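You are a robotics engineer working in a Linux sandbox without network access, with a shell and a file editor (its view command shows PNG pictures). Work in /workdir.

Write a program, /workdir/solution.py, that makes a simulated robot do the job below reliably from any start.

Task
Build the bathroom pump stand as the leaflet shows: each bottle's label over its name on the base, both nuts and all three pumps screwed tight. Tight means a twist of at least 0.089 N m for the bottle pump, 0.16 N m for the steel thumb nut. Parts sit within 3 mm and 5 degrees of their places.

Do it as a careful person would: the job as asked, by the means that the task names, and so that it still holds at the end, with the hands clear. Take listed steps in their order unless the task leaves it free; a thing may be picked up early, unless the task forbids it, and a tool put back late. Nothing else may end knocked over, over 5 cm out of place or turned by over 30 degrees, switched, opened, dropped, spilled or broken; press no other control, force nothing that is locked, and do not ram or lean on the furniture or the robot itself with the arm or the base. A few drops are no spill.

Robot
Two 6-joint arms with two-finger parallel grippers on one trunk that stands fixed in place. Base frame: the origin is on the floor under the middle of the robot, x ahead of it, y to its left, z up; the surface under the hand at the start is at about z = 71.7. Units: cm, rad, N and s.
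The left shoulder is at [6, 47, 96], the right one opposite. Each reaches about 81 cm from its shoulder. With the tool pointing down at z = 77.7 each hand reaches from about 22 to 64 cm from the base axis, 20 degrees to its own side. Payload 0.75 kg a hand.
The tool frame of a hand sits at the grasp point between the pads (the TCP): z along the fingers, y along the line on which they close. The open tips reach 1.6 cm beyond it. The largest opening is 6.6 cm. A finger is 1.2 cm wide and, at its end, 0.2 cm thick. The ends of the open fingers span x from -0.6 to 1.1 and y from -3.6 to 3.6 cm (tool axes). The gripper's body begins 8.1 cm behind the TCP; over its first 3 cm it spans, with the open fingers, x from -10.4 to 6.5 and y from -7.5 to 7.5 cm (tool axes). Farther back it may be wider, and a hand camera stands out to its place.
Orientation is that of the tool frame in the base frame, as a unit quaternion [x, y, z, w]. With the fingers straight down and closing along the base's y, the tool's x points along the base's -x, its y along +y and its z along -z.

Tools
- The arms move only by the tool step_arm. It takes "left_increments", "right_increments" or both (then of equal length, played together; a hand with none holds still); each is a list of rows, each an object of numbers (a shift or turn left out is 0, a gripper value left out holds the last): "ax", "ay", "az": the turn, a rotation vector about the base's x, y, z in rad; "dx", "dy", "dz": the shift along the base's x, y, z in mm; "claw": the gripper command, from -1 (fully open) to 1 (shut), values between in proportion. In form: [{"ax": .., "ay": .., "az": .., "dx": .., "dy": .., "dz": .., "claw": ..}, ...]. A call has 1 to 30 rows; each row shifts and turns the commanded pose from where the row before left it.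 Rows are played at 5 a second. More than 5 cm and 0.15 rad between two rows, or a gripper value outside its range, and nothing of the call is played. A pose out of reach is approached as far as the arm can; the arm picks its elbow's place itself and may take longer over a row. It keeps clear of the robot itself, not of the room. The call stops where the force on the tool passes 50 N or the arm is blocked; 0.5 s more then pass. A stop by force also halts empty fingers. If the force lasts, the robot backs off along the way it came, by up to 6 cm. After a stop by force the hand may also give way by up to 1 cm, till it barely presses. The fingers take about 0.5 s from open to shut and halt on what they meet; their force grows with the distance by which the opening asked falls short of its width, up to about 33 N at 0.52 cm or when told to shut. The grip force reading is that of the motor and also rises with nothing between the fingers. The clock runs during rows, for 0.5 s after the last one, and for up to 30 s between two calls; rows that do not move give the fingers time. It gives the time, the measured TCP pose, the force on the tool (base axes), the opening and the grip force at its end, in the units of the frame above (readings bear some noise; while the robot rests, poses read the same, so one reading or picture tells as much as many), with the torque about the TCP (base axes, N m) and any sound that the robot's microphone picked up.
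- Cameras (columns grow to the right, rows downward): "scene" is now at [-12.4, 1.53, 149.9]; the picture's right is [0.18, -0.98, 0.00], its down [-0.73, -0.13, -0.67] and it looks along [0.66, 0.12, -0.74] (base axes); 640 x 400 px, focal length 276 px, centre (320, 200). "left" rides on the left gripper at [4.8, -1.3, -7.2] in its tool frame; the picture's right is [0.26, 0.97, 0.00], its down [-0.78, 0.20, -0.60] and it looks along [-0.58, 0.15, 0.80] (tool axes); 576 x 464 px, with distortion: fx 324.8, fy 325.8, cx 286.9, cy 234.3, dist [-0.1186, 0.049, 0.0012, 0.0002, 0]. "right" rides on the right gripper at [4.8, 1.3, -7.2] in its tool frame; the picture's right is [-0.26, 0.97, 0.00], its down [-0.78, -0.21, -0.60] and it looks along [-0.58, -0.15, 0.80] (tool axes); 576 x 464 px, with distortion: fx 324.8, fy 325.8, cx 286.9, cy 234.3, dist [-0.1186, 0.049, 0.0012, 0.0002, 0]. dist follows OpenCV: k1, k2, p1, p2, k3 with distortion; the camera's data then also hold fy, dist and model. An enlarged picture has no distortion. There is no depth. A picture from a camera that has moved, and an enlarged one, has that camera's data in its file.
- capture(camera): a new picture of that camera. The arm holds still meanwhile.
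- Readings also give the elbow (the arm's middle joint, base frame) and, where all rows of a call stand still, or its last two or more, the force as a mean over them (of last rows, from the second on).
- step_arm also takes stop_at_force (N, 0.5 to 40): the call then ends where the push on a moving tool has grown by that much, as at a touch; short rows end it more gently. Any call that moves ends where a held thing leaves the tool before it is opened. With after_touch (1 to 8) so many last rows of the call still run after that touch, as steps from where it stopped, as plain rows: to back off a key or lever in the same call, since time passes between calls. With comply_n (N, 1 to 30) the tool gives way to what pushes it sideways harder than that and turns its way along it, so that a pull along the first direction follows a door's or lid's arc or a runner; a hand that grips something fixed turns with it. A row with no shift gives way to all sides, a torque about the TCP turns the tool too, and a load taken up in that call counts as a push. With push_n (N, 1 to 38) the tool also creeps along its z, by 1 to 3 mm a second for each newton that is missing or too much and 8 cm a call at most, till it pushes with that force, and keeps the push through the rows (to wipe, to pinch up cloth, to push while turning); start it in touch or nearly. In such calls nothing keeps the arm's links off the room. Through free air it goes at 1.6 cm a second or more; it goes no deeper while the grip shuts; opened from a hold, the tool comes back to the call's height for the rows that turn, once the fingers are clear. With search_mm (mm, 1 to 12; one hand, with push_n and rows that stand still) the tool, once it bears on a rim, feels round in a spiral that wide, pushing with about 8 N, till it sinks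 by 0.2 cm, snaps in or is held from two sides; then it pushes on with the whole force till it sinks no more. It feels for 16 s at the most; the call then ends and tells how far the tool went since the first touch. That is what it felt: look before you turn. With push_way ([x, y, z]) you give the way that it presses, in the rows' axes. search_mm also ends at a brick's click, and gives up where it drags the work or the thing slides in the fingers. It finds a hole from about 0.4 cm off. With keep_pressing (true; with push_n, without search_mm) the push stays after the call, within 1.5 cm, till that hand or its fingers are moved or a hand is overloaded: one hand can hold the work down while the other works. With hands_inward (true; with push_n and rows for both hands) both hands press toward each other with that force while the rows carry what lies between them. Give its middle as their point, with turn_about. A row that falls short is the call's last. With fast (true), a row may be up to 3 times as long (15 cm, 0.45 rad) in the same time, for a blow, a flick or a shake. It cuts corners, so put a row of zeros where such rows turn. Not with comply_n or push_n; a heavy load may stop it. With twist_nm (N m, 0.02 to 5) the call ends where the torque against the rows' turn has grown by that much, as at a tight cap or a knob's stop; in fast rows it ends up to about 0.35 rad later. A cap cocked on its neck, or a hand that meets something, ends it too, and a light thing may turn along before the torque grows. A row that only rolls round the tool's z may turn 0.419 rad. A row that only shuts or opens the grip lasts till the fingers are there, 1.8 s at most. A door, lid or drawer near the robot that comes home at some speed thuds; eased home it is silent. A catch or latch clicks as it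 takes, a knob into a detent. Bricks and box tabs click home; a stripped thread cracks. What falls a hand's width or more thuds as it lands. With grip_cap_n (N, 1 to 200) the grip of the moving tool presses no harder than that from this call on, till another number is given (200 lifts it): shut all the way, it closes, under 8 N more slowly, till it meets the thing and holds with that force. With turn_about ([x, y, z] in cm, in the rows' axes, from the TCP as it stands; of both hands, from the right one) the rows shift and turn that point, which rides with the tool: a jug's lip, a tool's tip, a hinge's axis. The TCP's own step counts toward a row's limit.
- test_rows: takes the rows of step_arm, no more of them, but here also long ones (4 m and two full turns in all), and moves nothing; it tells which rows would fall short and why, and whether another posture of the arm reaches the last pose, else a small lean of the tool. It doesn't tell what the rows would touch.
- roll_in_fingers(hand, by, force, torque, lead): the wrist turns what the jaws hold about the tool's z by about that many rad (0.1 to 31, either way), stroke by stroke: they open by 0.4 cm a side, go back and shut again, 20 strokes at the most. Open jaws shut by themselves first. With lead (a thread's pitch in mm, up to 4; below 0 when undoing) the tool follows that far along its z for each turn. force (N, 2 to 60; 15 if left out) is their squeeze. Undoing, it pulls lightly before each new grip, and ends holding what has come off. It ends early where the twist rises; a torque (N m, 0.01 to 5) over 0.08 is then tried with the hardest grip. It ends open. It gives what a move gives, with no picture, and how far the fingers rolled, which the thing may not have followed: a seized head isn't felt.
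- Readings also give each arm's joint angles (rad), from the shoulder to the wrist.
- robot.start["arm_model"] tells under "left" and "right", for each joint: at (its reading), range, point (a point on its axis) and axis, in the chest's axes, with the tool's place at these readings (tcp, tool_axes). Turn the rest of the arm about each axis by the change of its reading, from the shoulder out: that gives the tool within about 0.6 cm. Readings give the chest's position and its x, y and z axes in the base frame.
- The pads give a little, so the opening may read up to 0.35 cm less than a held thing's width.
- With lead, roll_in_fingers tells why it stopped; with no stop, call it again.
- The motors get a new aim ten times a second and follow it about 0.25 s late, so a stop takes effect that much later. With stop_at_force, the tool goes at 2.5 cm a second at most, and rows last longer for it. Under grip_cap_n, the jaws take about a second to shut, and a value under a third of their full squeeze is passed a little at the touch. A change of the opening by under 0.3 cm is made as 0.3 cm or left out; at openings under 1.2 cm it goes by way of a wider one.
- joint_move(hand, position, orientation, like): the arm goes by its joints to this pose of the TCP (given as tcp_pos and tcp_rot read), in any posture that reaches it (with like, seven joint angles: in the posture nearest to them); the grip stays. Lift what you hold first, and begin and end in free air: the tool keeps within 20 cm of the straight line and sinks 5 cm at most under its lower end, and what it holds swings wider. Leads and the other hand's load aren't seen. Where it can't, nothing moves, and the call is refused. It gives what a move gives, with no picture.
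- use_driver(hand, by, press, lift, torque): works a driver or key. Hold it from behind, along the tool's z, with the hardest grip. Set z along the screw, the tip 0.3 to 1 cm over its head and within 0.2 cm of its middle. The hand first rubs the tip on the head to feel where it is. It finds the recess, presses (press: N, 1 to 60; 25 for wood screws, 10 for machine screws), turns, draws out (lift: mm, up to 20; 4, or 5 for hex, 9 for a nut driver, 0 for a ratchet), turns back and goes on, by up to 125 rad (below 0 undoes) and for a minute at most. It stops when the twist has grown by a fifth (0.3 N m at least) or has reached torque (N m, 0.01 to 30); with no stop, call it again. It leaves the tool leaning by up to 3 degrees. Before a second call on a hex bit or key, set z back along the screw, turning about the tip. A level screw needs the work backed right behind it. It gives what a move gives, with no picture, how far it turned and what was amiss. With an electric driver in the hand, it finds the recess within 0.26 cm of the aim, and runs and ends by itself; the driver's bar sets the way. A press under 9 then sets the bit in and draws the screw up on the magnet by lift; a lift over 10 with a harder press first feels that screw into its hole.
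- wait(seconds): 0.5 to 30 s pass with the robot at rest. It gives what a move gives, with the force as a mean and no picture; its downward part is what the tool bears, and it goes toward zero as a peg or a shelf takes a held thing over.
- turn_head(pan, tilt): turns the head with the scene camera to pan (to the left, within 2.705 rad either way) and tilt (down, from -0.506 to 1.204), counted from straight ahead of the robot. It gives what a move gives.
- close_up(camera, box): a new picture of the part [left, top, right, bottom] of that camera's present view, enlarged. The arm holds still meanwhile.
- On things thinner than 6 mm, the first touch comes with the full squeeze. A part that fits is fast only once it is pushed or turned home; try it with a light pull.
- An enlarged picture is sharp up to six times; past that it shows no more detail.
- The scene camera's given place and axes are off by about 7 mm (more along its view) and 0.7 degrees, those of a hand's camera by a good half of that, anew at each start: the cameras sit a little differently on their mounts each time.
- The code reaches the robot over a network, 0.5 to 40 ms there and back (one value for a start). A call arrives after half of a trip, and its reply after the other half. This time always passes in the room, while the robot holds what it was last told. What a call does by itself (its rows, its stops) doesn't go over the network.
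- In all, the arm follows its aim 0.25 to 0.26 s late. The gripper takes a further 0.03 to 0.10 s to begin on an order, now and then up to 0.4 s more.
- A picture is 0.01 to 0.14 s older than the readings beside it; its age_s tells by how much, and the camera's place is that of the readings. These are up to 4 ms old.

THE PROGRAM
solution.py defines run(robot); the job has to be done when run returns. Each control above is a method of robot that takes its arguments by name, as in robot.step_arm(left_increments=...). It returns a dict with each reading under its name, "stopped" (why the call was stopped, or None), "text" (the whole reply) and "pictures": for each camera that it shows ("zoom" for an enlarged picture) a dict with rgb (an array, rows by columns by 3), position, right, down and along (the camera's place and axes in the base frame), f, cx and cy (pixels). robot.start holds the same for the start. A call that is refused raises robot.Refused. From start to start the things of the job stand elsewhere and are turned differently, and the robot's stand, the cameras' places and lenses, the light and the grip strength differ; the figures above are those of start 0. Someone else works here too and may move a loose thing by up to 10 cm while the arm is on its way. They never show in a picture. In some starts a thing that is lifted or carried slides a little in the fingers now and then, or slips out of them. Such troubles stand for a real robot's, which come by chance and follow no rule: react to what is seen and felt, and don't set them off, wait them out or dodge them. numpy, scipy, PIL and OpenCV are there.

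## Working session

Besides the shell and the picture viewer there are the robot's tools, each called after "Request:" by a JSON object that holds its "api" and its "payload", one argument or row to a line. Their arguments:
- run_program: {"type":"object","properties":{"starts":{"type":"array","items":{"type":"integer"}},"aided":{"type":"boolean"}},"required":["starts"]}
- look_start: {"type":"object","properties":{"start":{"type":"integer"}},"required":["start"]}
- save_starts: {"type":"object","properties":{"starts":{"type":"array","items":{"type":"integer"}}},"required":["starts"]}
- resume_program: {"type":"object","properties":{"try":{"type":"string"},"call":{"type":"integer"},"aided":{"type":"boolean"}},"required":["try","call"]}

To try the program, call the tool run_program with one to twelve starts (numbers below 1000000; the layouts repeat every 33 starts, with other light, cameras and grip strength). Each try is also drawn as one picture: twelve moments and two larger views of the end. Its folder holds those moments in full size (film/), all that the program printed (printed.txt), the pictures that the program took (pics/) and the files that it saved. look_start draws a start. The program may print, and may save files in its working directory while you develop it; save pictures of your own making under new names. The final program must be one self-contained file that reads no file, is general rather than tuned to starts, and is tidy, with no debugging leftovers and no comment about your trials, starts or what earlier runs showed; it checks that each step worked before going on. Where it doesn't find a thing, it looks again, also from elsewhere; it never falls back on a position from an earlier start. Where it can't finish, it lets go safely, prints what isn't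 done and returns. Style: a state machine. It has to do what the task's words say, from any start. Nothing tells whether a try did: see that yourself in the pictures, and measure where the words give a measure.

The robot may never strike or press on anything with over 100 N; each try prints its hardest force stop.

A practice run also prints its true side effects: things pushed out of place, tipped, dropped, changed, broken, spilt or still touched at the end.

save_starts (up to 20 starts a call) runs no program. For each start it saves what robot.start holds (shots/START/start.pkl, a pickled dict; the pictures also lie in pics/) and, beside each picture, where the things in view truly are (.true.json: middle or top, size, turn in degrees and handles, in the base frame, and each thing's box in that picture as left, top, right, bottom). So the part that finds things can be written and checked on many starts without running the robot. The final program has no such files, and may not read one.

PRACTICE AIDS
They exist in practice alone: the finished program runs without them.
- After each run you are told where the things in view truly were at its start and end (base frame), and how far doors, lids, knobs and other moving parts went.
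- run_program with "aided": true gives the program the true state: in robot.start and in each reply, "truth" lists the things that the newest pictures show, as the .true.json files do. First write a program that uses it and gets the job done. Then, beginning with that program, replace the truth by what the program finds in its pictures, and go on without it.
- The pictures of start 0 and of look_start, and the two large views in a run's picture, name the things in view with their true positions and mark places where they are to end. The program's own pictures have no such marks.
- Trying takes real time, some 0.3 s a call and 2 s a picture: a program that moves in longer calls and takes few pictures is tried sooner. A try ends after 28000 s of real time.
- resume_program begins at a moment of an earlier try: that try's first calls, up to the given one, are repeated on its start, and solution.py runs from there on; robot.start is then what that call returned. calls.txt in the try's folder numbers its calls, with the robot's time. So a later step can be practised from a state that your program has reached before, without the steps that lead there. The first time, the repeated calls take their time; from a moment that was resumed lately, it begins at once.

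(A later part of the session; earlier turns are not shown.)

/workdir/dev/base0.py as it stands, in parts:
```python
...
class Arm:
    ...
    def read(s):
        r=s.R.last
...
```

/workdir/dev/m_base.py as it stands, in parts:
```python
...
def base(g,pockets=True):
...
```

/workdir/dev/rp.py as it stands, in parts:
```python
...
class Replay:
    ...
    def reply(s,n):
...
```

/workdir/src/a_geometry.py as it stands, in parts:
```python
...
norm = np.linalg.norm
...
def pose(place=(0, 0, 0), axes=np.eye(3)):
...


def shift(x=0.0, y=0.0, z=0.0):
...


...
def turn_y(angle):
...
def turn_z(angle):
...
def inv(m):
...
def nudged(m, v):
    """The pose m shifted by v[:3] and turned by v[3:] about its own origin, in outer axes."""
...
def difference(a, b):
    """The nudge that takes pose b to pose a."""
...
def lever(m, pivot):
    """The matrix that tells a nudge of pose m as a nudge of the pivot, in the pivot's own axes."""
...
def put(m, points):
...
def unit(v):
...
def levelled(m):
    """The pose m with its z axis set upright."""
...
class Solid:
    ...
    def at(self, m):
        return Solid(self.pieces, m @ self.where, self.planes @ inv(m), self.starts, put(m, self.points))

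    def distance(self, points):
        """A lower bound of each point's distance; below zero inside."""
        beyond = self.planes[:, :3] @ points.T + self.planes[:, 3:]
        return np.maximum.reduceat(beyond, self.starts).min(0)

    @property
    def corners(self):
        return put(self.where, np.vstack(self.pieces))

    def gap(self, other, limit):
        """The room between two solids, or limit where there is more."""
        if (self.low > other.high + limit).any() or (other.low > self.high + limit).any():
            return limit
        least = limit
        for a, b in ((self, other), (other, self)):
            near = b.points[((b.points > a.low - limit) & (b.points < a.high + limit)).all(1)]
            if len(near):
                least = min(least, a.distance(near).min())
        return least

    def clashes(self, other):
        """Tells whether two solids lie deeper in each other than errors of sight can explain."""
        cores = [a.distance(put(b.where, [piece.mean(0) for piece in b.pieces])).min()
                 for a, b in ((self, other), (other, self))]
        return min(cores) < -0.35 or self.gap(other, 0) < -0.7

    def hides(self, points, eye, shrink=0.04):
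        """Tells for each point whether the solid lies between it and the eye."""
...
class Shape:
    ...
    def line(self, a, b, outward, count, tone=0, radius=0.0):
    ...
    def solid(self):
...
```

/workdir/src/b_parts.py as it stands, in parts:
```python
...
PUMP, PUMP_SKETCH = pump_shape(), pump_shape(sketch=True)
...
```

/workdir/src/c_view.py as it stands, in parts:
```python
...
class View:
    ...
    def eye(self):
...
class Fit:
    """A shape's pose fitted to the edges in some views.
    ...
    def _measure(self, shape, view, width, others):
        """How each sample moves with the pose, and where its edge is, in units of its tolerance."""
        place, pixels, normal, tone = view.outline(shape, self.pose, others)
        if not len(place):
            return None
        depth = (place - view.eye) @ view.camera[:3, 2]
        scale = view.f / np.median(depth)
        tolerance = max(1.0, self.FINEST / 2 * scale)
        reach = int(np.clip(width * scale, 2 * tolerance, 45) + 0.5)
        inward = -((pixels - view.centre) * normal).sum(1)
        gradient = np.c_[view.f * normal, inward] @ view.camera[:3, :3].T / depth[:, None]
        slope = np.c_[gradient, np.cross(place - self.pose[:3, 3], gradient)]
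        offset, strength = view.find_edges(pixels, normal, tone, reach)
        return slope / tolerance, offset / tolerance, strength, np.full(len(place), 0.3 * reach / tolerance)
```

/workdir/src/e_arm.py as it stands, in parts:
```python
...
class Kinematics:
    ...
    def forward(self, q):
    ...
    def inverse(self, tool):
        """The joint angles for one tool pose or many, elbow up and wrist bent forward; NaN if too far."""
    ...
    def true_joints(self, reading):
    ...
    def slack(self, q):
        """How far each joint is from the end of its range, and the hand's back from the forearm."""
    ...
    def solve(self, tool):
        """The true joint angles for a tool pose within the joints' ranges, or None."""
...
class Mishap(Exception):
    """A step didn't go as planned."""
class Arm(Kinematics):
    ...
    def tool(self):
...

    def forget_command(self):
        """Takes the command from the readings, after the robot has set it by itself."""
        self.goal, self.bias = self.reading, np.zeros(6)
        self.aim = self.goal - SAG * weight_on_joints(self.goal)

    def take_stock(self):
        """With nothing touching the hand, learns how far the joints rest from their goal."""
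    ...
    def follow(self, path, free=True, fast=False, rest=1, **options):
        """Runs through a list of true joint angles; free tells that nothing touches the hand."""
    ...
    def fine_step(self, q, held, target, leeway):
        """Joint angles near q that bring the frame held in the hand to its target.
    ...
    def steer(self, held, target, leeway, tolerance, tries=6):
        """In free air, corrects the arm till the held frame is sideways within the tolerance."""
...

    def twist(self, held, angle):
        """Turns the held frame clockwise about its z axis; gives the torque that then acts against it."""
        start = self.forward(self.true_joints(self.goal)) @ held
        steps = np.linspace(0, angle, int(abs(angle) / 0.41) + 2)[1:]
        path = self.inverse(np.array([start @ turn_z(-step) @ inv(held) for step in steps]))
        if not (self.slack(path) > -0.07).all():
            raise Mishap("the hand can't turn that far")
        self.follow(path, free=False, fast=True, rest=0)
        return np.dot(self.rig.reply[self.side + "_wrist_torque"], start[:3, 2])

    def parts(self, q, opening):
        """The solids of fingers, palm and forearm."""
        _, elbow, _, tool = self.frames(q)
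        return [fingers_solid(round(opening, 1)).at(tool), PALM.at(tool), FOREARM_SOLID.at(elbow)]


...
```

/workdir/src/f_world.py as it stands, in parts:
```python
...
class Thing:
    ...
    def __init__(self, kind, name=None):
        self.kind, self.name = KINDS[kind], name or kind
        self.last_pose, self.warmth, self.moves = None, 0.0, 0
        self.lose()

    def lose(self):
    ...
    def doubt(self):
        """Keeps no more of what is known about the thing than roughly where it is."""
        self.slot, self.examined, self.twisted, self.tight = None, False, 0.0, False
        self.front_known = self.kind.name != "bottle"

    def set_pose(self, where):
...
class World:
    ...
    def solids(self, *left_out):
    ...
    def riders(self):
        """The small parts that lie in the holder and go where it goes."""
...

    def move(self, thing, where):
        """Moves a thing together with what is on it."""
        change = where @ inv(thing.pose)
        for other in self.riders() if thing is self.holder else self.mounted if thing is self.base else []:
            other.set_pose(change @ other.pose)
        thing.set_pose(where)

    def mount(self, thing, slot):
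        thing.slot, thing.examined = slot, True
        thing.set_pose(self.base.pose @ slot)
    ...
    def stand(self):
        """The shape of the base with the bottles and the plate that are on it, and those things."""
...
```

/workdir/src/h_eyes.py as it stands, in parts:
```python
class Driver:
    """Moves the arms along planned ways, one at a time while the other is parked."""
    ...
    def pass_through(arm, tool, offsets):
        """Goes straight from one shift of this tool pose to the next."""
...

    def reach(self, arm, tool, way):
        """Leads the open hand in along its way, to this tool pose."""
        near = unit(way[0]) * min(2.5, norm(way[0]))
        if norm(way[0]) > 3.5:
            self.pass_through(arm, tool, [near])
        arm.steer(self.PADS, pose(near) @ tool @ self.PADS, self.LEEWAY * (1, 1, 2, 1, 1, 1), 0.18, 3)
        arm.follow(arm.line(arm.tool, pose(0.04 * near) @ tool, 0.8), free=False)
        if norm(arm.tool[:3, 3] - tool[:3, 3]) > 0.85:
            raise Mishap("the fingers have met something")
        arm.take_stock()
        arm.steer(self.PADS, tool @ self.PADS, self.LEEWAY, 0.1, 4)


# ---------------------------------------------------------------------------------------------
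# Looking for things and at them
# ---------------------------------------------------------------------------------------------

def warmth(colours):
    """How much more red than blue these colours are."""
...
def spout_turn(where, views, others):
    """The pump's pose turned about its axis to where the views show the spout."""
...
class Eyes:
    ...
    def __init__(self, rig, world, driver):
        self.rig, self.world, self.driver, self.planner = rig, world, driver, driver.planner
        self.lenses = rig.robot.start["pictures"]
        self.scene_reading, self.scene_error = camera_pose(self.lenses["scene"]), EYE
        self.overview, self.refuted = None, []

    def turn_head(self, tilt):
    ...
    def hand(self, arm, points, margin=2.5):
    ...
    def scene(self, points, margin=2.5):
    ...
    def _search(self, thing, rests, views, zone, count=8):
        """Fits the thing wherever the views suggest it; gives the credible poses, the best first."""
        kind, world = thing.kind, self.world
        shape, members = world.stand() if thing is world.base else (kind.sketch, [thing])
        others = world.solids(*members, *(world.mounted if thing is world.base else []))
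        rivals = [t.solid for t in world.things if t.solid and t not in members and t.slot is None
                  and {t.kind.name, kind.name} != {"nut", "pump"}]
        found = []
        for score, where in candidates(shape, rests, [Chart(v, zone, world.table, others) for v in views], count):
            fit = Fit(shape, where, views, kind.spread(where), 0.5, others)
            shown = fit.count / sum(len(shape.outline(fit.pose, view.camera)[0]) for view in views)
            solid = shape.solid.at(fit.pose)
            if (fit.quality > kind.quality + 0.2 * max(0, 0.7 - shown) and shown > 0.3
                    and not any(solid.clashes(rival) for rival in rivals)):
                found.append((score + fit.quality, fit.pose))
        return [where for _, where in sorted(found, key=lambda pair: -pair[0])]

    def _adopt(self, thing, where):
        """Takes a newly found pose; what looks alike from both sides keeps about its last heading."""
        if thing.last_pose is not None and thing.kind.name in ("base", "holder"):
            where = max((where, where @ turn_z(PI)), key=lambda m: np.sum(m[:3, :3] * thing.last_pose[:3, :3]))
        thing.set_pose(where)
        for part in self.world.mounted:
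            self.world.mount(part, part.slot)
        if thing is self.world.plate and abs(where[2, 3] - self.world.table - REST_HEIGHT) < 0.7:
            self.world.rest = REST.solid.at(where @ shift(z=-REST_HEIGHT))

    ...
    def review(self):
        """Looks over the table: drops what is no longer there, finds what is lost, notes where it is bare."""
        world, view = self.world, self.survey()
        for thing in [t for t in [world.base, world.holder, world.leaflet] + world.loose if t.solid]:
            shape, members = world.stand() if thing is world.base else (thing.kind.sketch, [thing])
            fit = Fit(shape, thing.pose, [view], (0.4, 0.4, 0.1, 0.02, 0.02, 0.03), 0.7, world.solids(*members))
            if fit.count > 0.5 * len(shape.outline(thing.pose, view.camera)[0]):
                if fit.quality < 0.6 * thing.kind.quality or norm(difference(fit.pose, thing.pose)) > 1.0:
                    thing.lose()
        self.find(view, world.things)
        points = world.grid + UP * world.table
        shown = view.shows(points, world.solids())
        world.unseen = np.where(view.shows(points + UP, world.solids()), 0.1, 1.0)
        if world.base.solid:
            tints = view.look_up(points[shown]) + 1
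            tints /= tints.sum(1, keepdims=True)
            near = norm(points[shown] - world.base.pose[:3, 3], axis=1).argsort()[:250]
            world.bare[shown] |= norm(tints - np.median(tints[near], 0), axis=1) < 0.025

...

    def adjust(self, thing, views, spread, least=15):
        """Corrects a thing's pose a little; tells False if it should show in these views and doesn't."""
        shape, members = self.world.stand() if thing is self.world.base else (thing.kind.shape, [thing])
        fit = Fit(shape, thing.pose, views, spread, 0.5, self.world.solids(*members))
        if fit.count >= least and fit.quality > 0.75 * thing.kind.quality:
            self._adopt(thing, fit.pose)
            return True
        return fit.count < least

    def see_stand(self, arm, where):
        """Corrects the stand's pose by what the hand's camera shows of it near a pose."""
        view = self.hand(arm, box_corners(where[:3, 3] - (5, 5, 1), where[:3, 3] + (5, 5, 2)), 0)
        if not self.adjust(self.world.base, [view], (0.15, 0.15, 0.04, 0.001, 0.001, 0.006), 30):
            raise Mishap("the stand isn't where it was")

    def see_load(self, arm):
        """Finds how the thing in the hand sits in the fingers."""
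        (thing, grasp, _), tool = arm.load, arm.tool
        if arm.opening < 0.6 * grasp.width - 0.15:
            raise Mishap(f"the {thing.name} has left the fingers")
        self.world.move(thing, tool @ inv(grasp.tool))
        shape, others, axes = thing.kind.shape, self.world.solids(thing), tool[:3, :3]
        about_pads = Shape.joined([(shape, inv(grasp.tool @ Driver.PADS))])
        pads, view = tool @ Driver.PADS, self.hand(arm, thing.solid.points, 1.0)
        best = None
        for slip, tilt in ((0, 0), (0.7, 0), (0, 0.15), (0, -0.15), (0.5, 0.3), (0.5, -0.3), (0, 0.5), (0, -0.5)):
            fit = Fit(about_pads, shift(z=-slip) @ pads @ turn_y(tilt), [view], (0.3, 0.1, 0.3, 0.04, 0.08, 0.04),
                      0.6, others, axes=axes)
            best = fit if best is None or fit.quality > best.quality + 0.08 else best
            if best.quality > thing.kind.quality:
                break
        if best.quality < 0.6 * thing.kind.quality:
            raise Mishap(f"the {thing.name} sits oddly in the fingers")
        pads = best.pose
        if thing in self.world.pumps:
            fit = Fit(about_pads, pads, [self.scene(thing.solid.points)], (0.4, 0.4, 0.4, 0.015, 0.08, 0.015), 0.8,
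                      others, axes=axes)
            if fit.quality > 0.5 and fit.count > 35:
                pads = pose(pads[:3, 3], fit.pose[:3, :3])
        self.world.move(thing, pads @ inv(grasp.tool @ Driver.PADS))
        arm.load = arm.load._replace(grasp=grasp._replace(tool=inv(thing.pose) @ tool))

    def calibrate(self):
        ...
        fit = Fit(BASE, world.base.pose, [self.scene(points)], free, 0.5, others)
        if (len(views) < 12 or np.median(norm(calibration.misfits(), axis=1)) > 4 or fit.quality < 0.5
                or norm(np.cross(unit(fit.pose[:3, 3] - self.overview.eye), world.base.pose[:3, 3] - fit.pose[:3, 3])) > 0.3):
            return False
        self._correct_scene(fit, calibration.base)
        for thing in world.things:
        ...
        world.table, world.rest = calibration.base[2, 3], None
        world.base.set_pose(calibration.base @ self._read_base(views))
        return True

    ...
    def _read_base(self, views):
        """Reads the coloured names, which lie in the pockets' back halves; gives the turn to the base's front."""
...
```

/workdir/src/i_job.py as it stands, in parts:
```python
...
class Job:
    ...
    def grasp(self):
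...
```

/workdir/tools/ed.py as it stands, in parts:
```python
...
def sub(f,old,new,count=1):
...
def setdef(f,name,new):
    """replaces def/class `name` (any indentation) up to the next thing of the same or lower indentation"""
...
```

```bash
cd /workdir && python3 - <<'EOF'
exec(open('/workdir/tools/ed.py').read())
sub('a','''    def gap(self, other, limit):''','''    @property
    def cores(self):
        return put(self.where, [piece.mean(0) for piece in self.pieces])

    def gap(self, other, limit):''')
setdef('a','clashes','''
    def clashes(self, other):
        """Tells whether two solids lie deeper in each other than errors of sight can explain."""
        return min(*self.distance(other.cores), *other.distance(self.cores)) < -0.35 or self.gap(other, 0) < -0.7
''')
sub('h','''                    and not any(solid.clashes(rival) for rival in rivals)):''','''                    and not any(solid.clashes(t.solid) for t in rivals)
                    and not any(solid.hides(t.solid.cores, views[0].eye).mean() > 0.45 for t in twins)):''')
sub('h','''        rivals = [t.solid for t in world.things if t.solid and t not in members and t.slot is None
                  and {t.kind.name, kind.name} != {"nut", "pump"}]
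        found = []
''','''        rivals = [t for t in world.things if t.solid and t not in members and t.slot is None
                  and {t.kind.name, kind.name} != {"nut", "pump"}]
        twins, found = [t for t in rivals if t.kind is kind and thing in world.pumps], []
''')
sub('c','''        return slope / tolerance, offset / tolerance, strength, np.full(len(place), 0.3 * reach / tolerance)
''','''        return slope / tolerance, offset / tolerance, strength, np.full(len(place), 0.3 * reach / tolerance)


class Drift:
    """The small nudge between where the scene camera sees the stand and where an arm finds it."""

    SPREAD = np.array([0.25, 0.25, 0.06, 0.001, 0.001, 0.006])

    def __init__(self, arm):
        self.arm, self.q = arm, arm.q
        self.information, self.pull = np.diag(1 / self.SPREAD ** 2), np.zeros(6)

    def holds_for(self, arm):
        return arm is self.arm and np.abs(arm.q - self.q).max() < 0.7

    def add(self, stand, fit, nudge, pivot, floor):
        """Takes in a nudge of a fitted pose. At the pivot, the fit is no more exact than the floor."""
        forth = lever(fit.pose, pivot)
        back, slope = np.linalg.inv(forth), lever(stand, pivot)
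        weight = 0.25 * back.T @ fit.information @ back
        weight = weight @ np.linalg.inv(np.eye(6) + np.diag(np.square(floor)) @ weight)
        self.information = self.information + slope.T @ weight @ slope
        self.pull = self.pull + slope.T @ weight @ forth @ nudge

    @property
    def nudge(self):
        return np.linalg.solve(self.information, self.pull)
''')
setdef('e','twist','''
    def twist(self, held, angle):
        """Turns the held frame clockwise about its z axis; gives the torque that then acts against it."""
        q = self.true_joints(self.goal)
        start = self.forward(q) @ held
        targets = np.array([start @ turn_z(-step) for step in np.linspace(0, angle, int(abs(angle) / 0.41) + 2)[1:]])
        path = self.inverse(targets @ inv(held))
        if not (self.slack(path) > -0.07).all():
            raise Mishap("the hand can't turn that far")
        if abs(held[2, 2]) > 0.998:
            leeway = np.array([0.01, 0.01, 0.1, 0.06, 0.06, 0.01])
            path = [self.fine_step(np.r_[q[:3], exact[3:]], held, target, leeway) for exact, target in zip(path, targets)]
        self.follow(path, free=False, fast=True, rest=0)
        return np.dot(self.rig.reply[self.side + "_wrist_torque"], start[:3, 2])
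''')
setdef('h','reach','''
    def reach(self, arm, tool, way):
        """Leads the open hand in along its way, to this tool pose."""
        near = unit(way[0]) * min(2.5, norm(way[0]))
        if norm(way[0]) > 3.5:
            self.pass_through(arm, tool, [near])
        arm.steer(self.PADS, pose(near) @ tool @ self.PADS, self.LEEWAY * (1, 1, 3, 1, 1, 1), 0.18, 3)
        arm.follow(arm.line(arm.tool, pose(0.04 * near) @ tool, 0.7), free=False)
        short = norm(arm.tool[:3, 3] - tool[:3, 3])
        arm.take_stock()
        if short > 0.6:
            arm.follow(arm.line(arm.tool, nudged(arm.tool, 0.6 / short * difference(tool, arm.tool)), 0.3), free=False)
            if norm(arm.tool[:3, 3] - tool[:3, 3]) > short - 0.2:
                arm.forget_command()
                raise Mishap("the fingers have met something")
            arm.take_stock()
        arm.steer(self.PADS, tool @ self.PADS, self.LEEWAY, 0.1, 4)
''')
sub('h',"        self.overview, self.refuted = None, []\n","        self.overview, self.refuted, self.stand_seen, self.drift = None, [], None, None\n")
sub('h','''        for thing in [t for t in [world.base, world.holder, world.leaflet] + world.loose if t.solid]:
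            shape, members = world.stand() if thing is world.base else (thing.kind.sketch, [thing])
            fit = Fit(shape, thing.pose, [view], (0.4, 0.4, 0.1, 0.02, 0.02, 0.03), 0.7, world.solids(*members))
''','''        if world.base.solid and not self._track_stand(view):
            world.base.lose()
        held = [arm.load.thing for arm in self.rig.arms if arm.load]
        for thing in [t for t in [world.holder, world.leaflet] + world.loose if t.solid and t not in held]:
            shape = thing.kind.sketch
            fit = Fit(shape, thing.pose, [view], (0.4, 0.4, 0.1, 0.02, 0.02, 0.03), 0.7, world.solids(thing))
''')
sub('h','''        thing.set_pose(where)
        for part in self.world.mounted:
            self.world.mount(part, part.slot)
''','''        thing.set_pose(where)
        if thing is self.world.base:
            self.stand_seen = pose((*where[:2, 3], self.world.table), levelled(where)[:3, :3])
            self.world.move(thing, self.stand_seen)
''')
setdef('f','move','''
    def move(self, thing, where):
        """Moves a thing together with what is on it."""
        for rider in self.riders() if thing is self.holder else []:
            rider.set_pose(where @ inv(thing.pose) @ rider.pose)
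        for part in self.mounted if thing is self.base else []:
            part.set_pose(where @ part.slot)
        thing.set_pose(where)
''')
sub('h','''        world.base.set_pose(calibration.base @ self._read_base(views))
''','''        self.stand_seen = calibration.base @ self._read_base(views)
        world.base.set_pose(self.stand_seen)
''')
setdef('h','adjust','''
    def adjust(self, thing, views, spread, least=15):
        """Corrects a thing's pose a little; tells False if it should show in these views and doesn't."""
        fit = Fit(thing.kind.shape, thing.pose, views, spread, 0.5, self.world.solids(thing))
        if fit.count >= least and fit.quality > 0.8 * thing.kind.quality:
            self._adopt(thing, fit.pose)
            return True
        return fit.count < least

    def _track_stand(self, view):
        """Follows the stand in a view of the scene camera; tells False if it should show and doesn't."""
        shape, members = self.world.stand()
        others, fits = self.world.solids(*members), []
        for x, y in ((0, 0), (0.7, 0), (-0.7, 0), (0, 0.7), (0, -0.7)):
            fits.append(Fit(shape, self.stand_seen @ shift(x, y), [view], (1, 1, 0.003, 1e-4, 1e-4, 0.08), 0.6, others))
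            if fits[0].count < 90:
                return True
            if fits[0].quality > 0.66:
                break
        fit = max(fits, key=lambda f: f.quality)
        if fit.quality > 0.48:
            self._adopt(self.world.base, fit.pose)
        return fit.quality > 0.48
''')
setdef('h','see_stand','''
    def see_stand(self, arm, spot):
        """Finds where the stand is for this arm, above all at this spot; gives both cameras' views."""
        world, load = self.world, arm.load and arm.load.thing
        if load:
            world.move(load, arm.tool @ inv(arm.load.grasp.tool))
        if not (self.drift and self.drift.holds_for(arm)):
            self.drift = Drift(arm)
        points = FINISHED_STAND.at(world.base.pose).points
        far, near = self.scene(np.vstack([points, load.solid.points]) if load else points, 0.5), self.hand(arm, points, 20)
        if not self._track_stand(far):
            raise Mishap("the stand isn't where it was")
        seen, (shape, members) = self.stand_seen, world.stand()
        fit = Fit(shape, nudged(seen, self.drift.nudge), [near], (0.15, 0.15, 0.05, 0.002, 0.002, 0.006), 0.45,
                  world.solids(*members), spot)
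        if fit.count > 15 and fit.quality > 0.5:
            self.drift.add(seen, fit, difference(fit.pose, seen), spot, (0.04, 0.04, 0.08, 0.01, 0.01, 0.004))
        if load:
            guess = seen @ inv(nudged(seen, self.drift.nudge)) @ load.pose
            pivot = pose((guess @ arm.load.grasp.tool @ Driver.PADS)[:3, 3])
            fit = Fit(load.kind.shape, guess, [far], (0.2, 0.2, 0.03, 0.008, 0.008, 0.01), 0.45, world.solids(load), pivot)
            if fit.count > 15 and fit.quality > 0.6:
                self.drift.add(seen, fit, difference(load.pose, fit.pose), spot, (0.05, 0.05, 0.08, 0.03, 0.03, 0.004))
        world.move(world.base, nudged(seen, self.drift.nudge))
        far.camera = world.base.pose @ inv(seen) @ far.camera
        return [near, far]

    def see_mounted(self, arm, thing):
        """The pose, in the base's frame, of a part that has been put on the stand; None if it isn't there."""
        local = inv(self.world.base.pose) @ thing.pose
        views = self.see_stand(arm, thing.pose)
        guess, others = self.world.base.pose @ local, self.world.solids(thing)
        if thing in self.world.pumps:
            guess = Fit(PUMP_SKETCH, guess, views, (0.1, 0.1, 0.4, 0.02, 0.02, 0.001), 0.6, others).pose
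            guess = spout_turn(guess, views, others)
        fit = Fit(thing.kind.shape, guess, views, (0.15, 0.15, 0.3, 0.03, 0.03, 0.08), 0.4, others)
        return inv(self.world.base.pose) @ fit.pose if fit.quality > 0.75 * thing.kind.quality else None
''')
setdef('h','see_load','''
    def see_load(self, arm):
        """Finds how the thing in the hand sits in the fingers."""
        (thing, grasp, _), tool = arm.load, arm.tool
        if not arm.holds:
            raise Mishap(f"the {thing.name} has left the fingers")
        self.world.move(thing, tool @ inv(grasp.tool))
        kind, others, pads = thing.kind, self.world.solids(thing), tool @ Driver.PADS
        view, best = self.hand(arm, thing.solid.points, 1.0), None
        for slip, tilt in ((0, 0), (0.7, 0), (0, 0.15), (0, -0.15), (0.5, 0.3), (0.5, -0.3), (0, 0.5), (0, -0.5)):
            guess = shift(z=-slip) @ pads @ turn_y(tilt) @ inv(pads) @ thing.pose
            fit = Fit(kind.shape, guess, [view], (0.3, 0.1, 0.3, 0.02, 0.06, 0.03), 0.5, others, pads)
            if best is None or fit.quality > max(best.quality + 0.12, 0.9 * kind.quality):
                best = fit
            if best.quality > kind.quality:
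                break
        if best.quality < 0.55 * kind.quality:
            raise Mishap(f"the {thing.name} sits oddly in the fingers")
        if thing in self.world.pumps:
            fit = Fit(PUMP, best.pose, [self.scene(thing.solid.points)], (0.4, 0.4, 0.4, 0.015, 0.08, 0.015), 0.8,
                      others, pads)
            if fit.quality > 0.5 and fit.count > 35:
                best.pose = nudged(pads, difference(fit.pose, best.pose) * (0, 0, 0, 1, 1, 1)) @ inv(pads) @ best.pose
        self.world.move(thing, best.pose)
        arm.load = arm.load._replace(grasp=grasp._replace(tool=inv(thing.pose) @ tool))
''')
sub('e','''    def forget_command(self):''','''    @property
    def holds(self):
        return self.load is not None and self.opening > max(0.06, 0.6 * self.load.grasp.width - 0.15)

    def forget_command(self):''')
sub('f','''        self.slot, self.examined, self.twisted, self.tight = None, False, 0.0, False
''','''        self.slot, self.examined, self.tight = None, False, False
''')
sub('f',"self.last_pose, self.warmth, self.moves = None, 0.0, 0","self.last_pose, self.warmth, self.moves, self.twisted = None, 0.0, 0, 0.0")
EOF
```

```text
(no output)
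```

```bash
cd /workdir && wc -l src/*.py && ls tools dev bak
```

```text
   265 src/a_geometry.py
   173 src/b_parts.py
   169 src/c_view.py
   115 src/d_search.py
   331 src/e_arm.py
   212 src/f_world.py
   335 src/g_plan.py
   447 src/h_eyes.py
   427 src/i_job.py
  2474 total
bak:
a
b

dev:
a_cal.py
a_fric.py
a_fric2.py
a_fric3.py
base0.py
cache
cal0.pkl
e1.py
e2.py
e3.py
e4.py
e5.py
f_1.py
jt.py
kin0.py
lib.py
m_base.py
m_base2.py
m_base3.py
m_cal.py
m_cal2.py
m_parts.py
mos.py
mosaic.py
p_1.py
p_2.py
pics.py
r_1.py
r_2.py
rec.py
rp.py
s_1.py
s_2.py
s_3.py
s_4.py
s_5.py
s_col.py
s_leaf.py
st0.pkl
sv.py
t1.py
t2.py
t_cal.py
trace.py
tw.py
v0.py
vis0.py
x0.py
x1.py
x2.py
x3.py
x4.py
x5.py
x6.py
x7.py
y1.py
y1a.py

tools:
bak.sh
build.py
crop.py
ed.py
lay.py
mont.py
pic.py
snap.py
t.sh
x.sh
```

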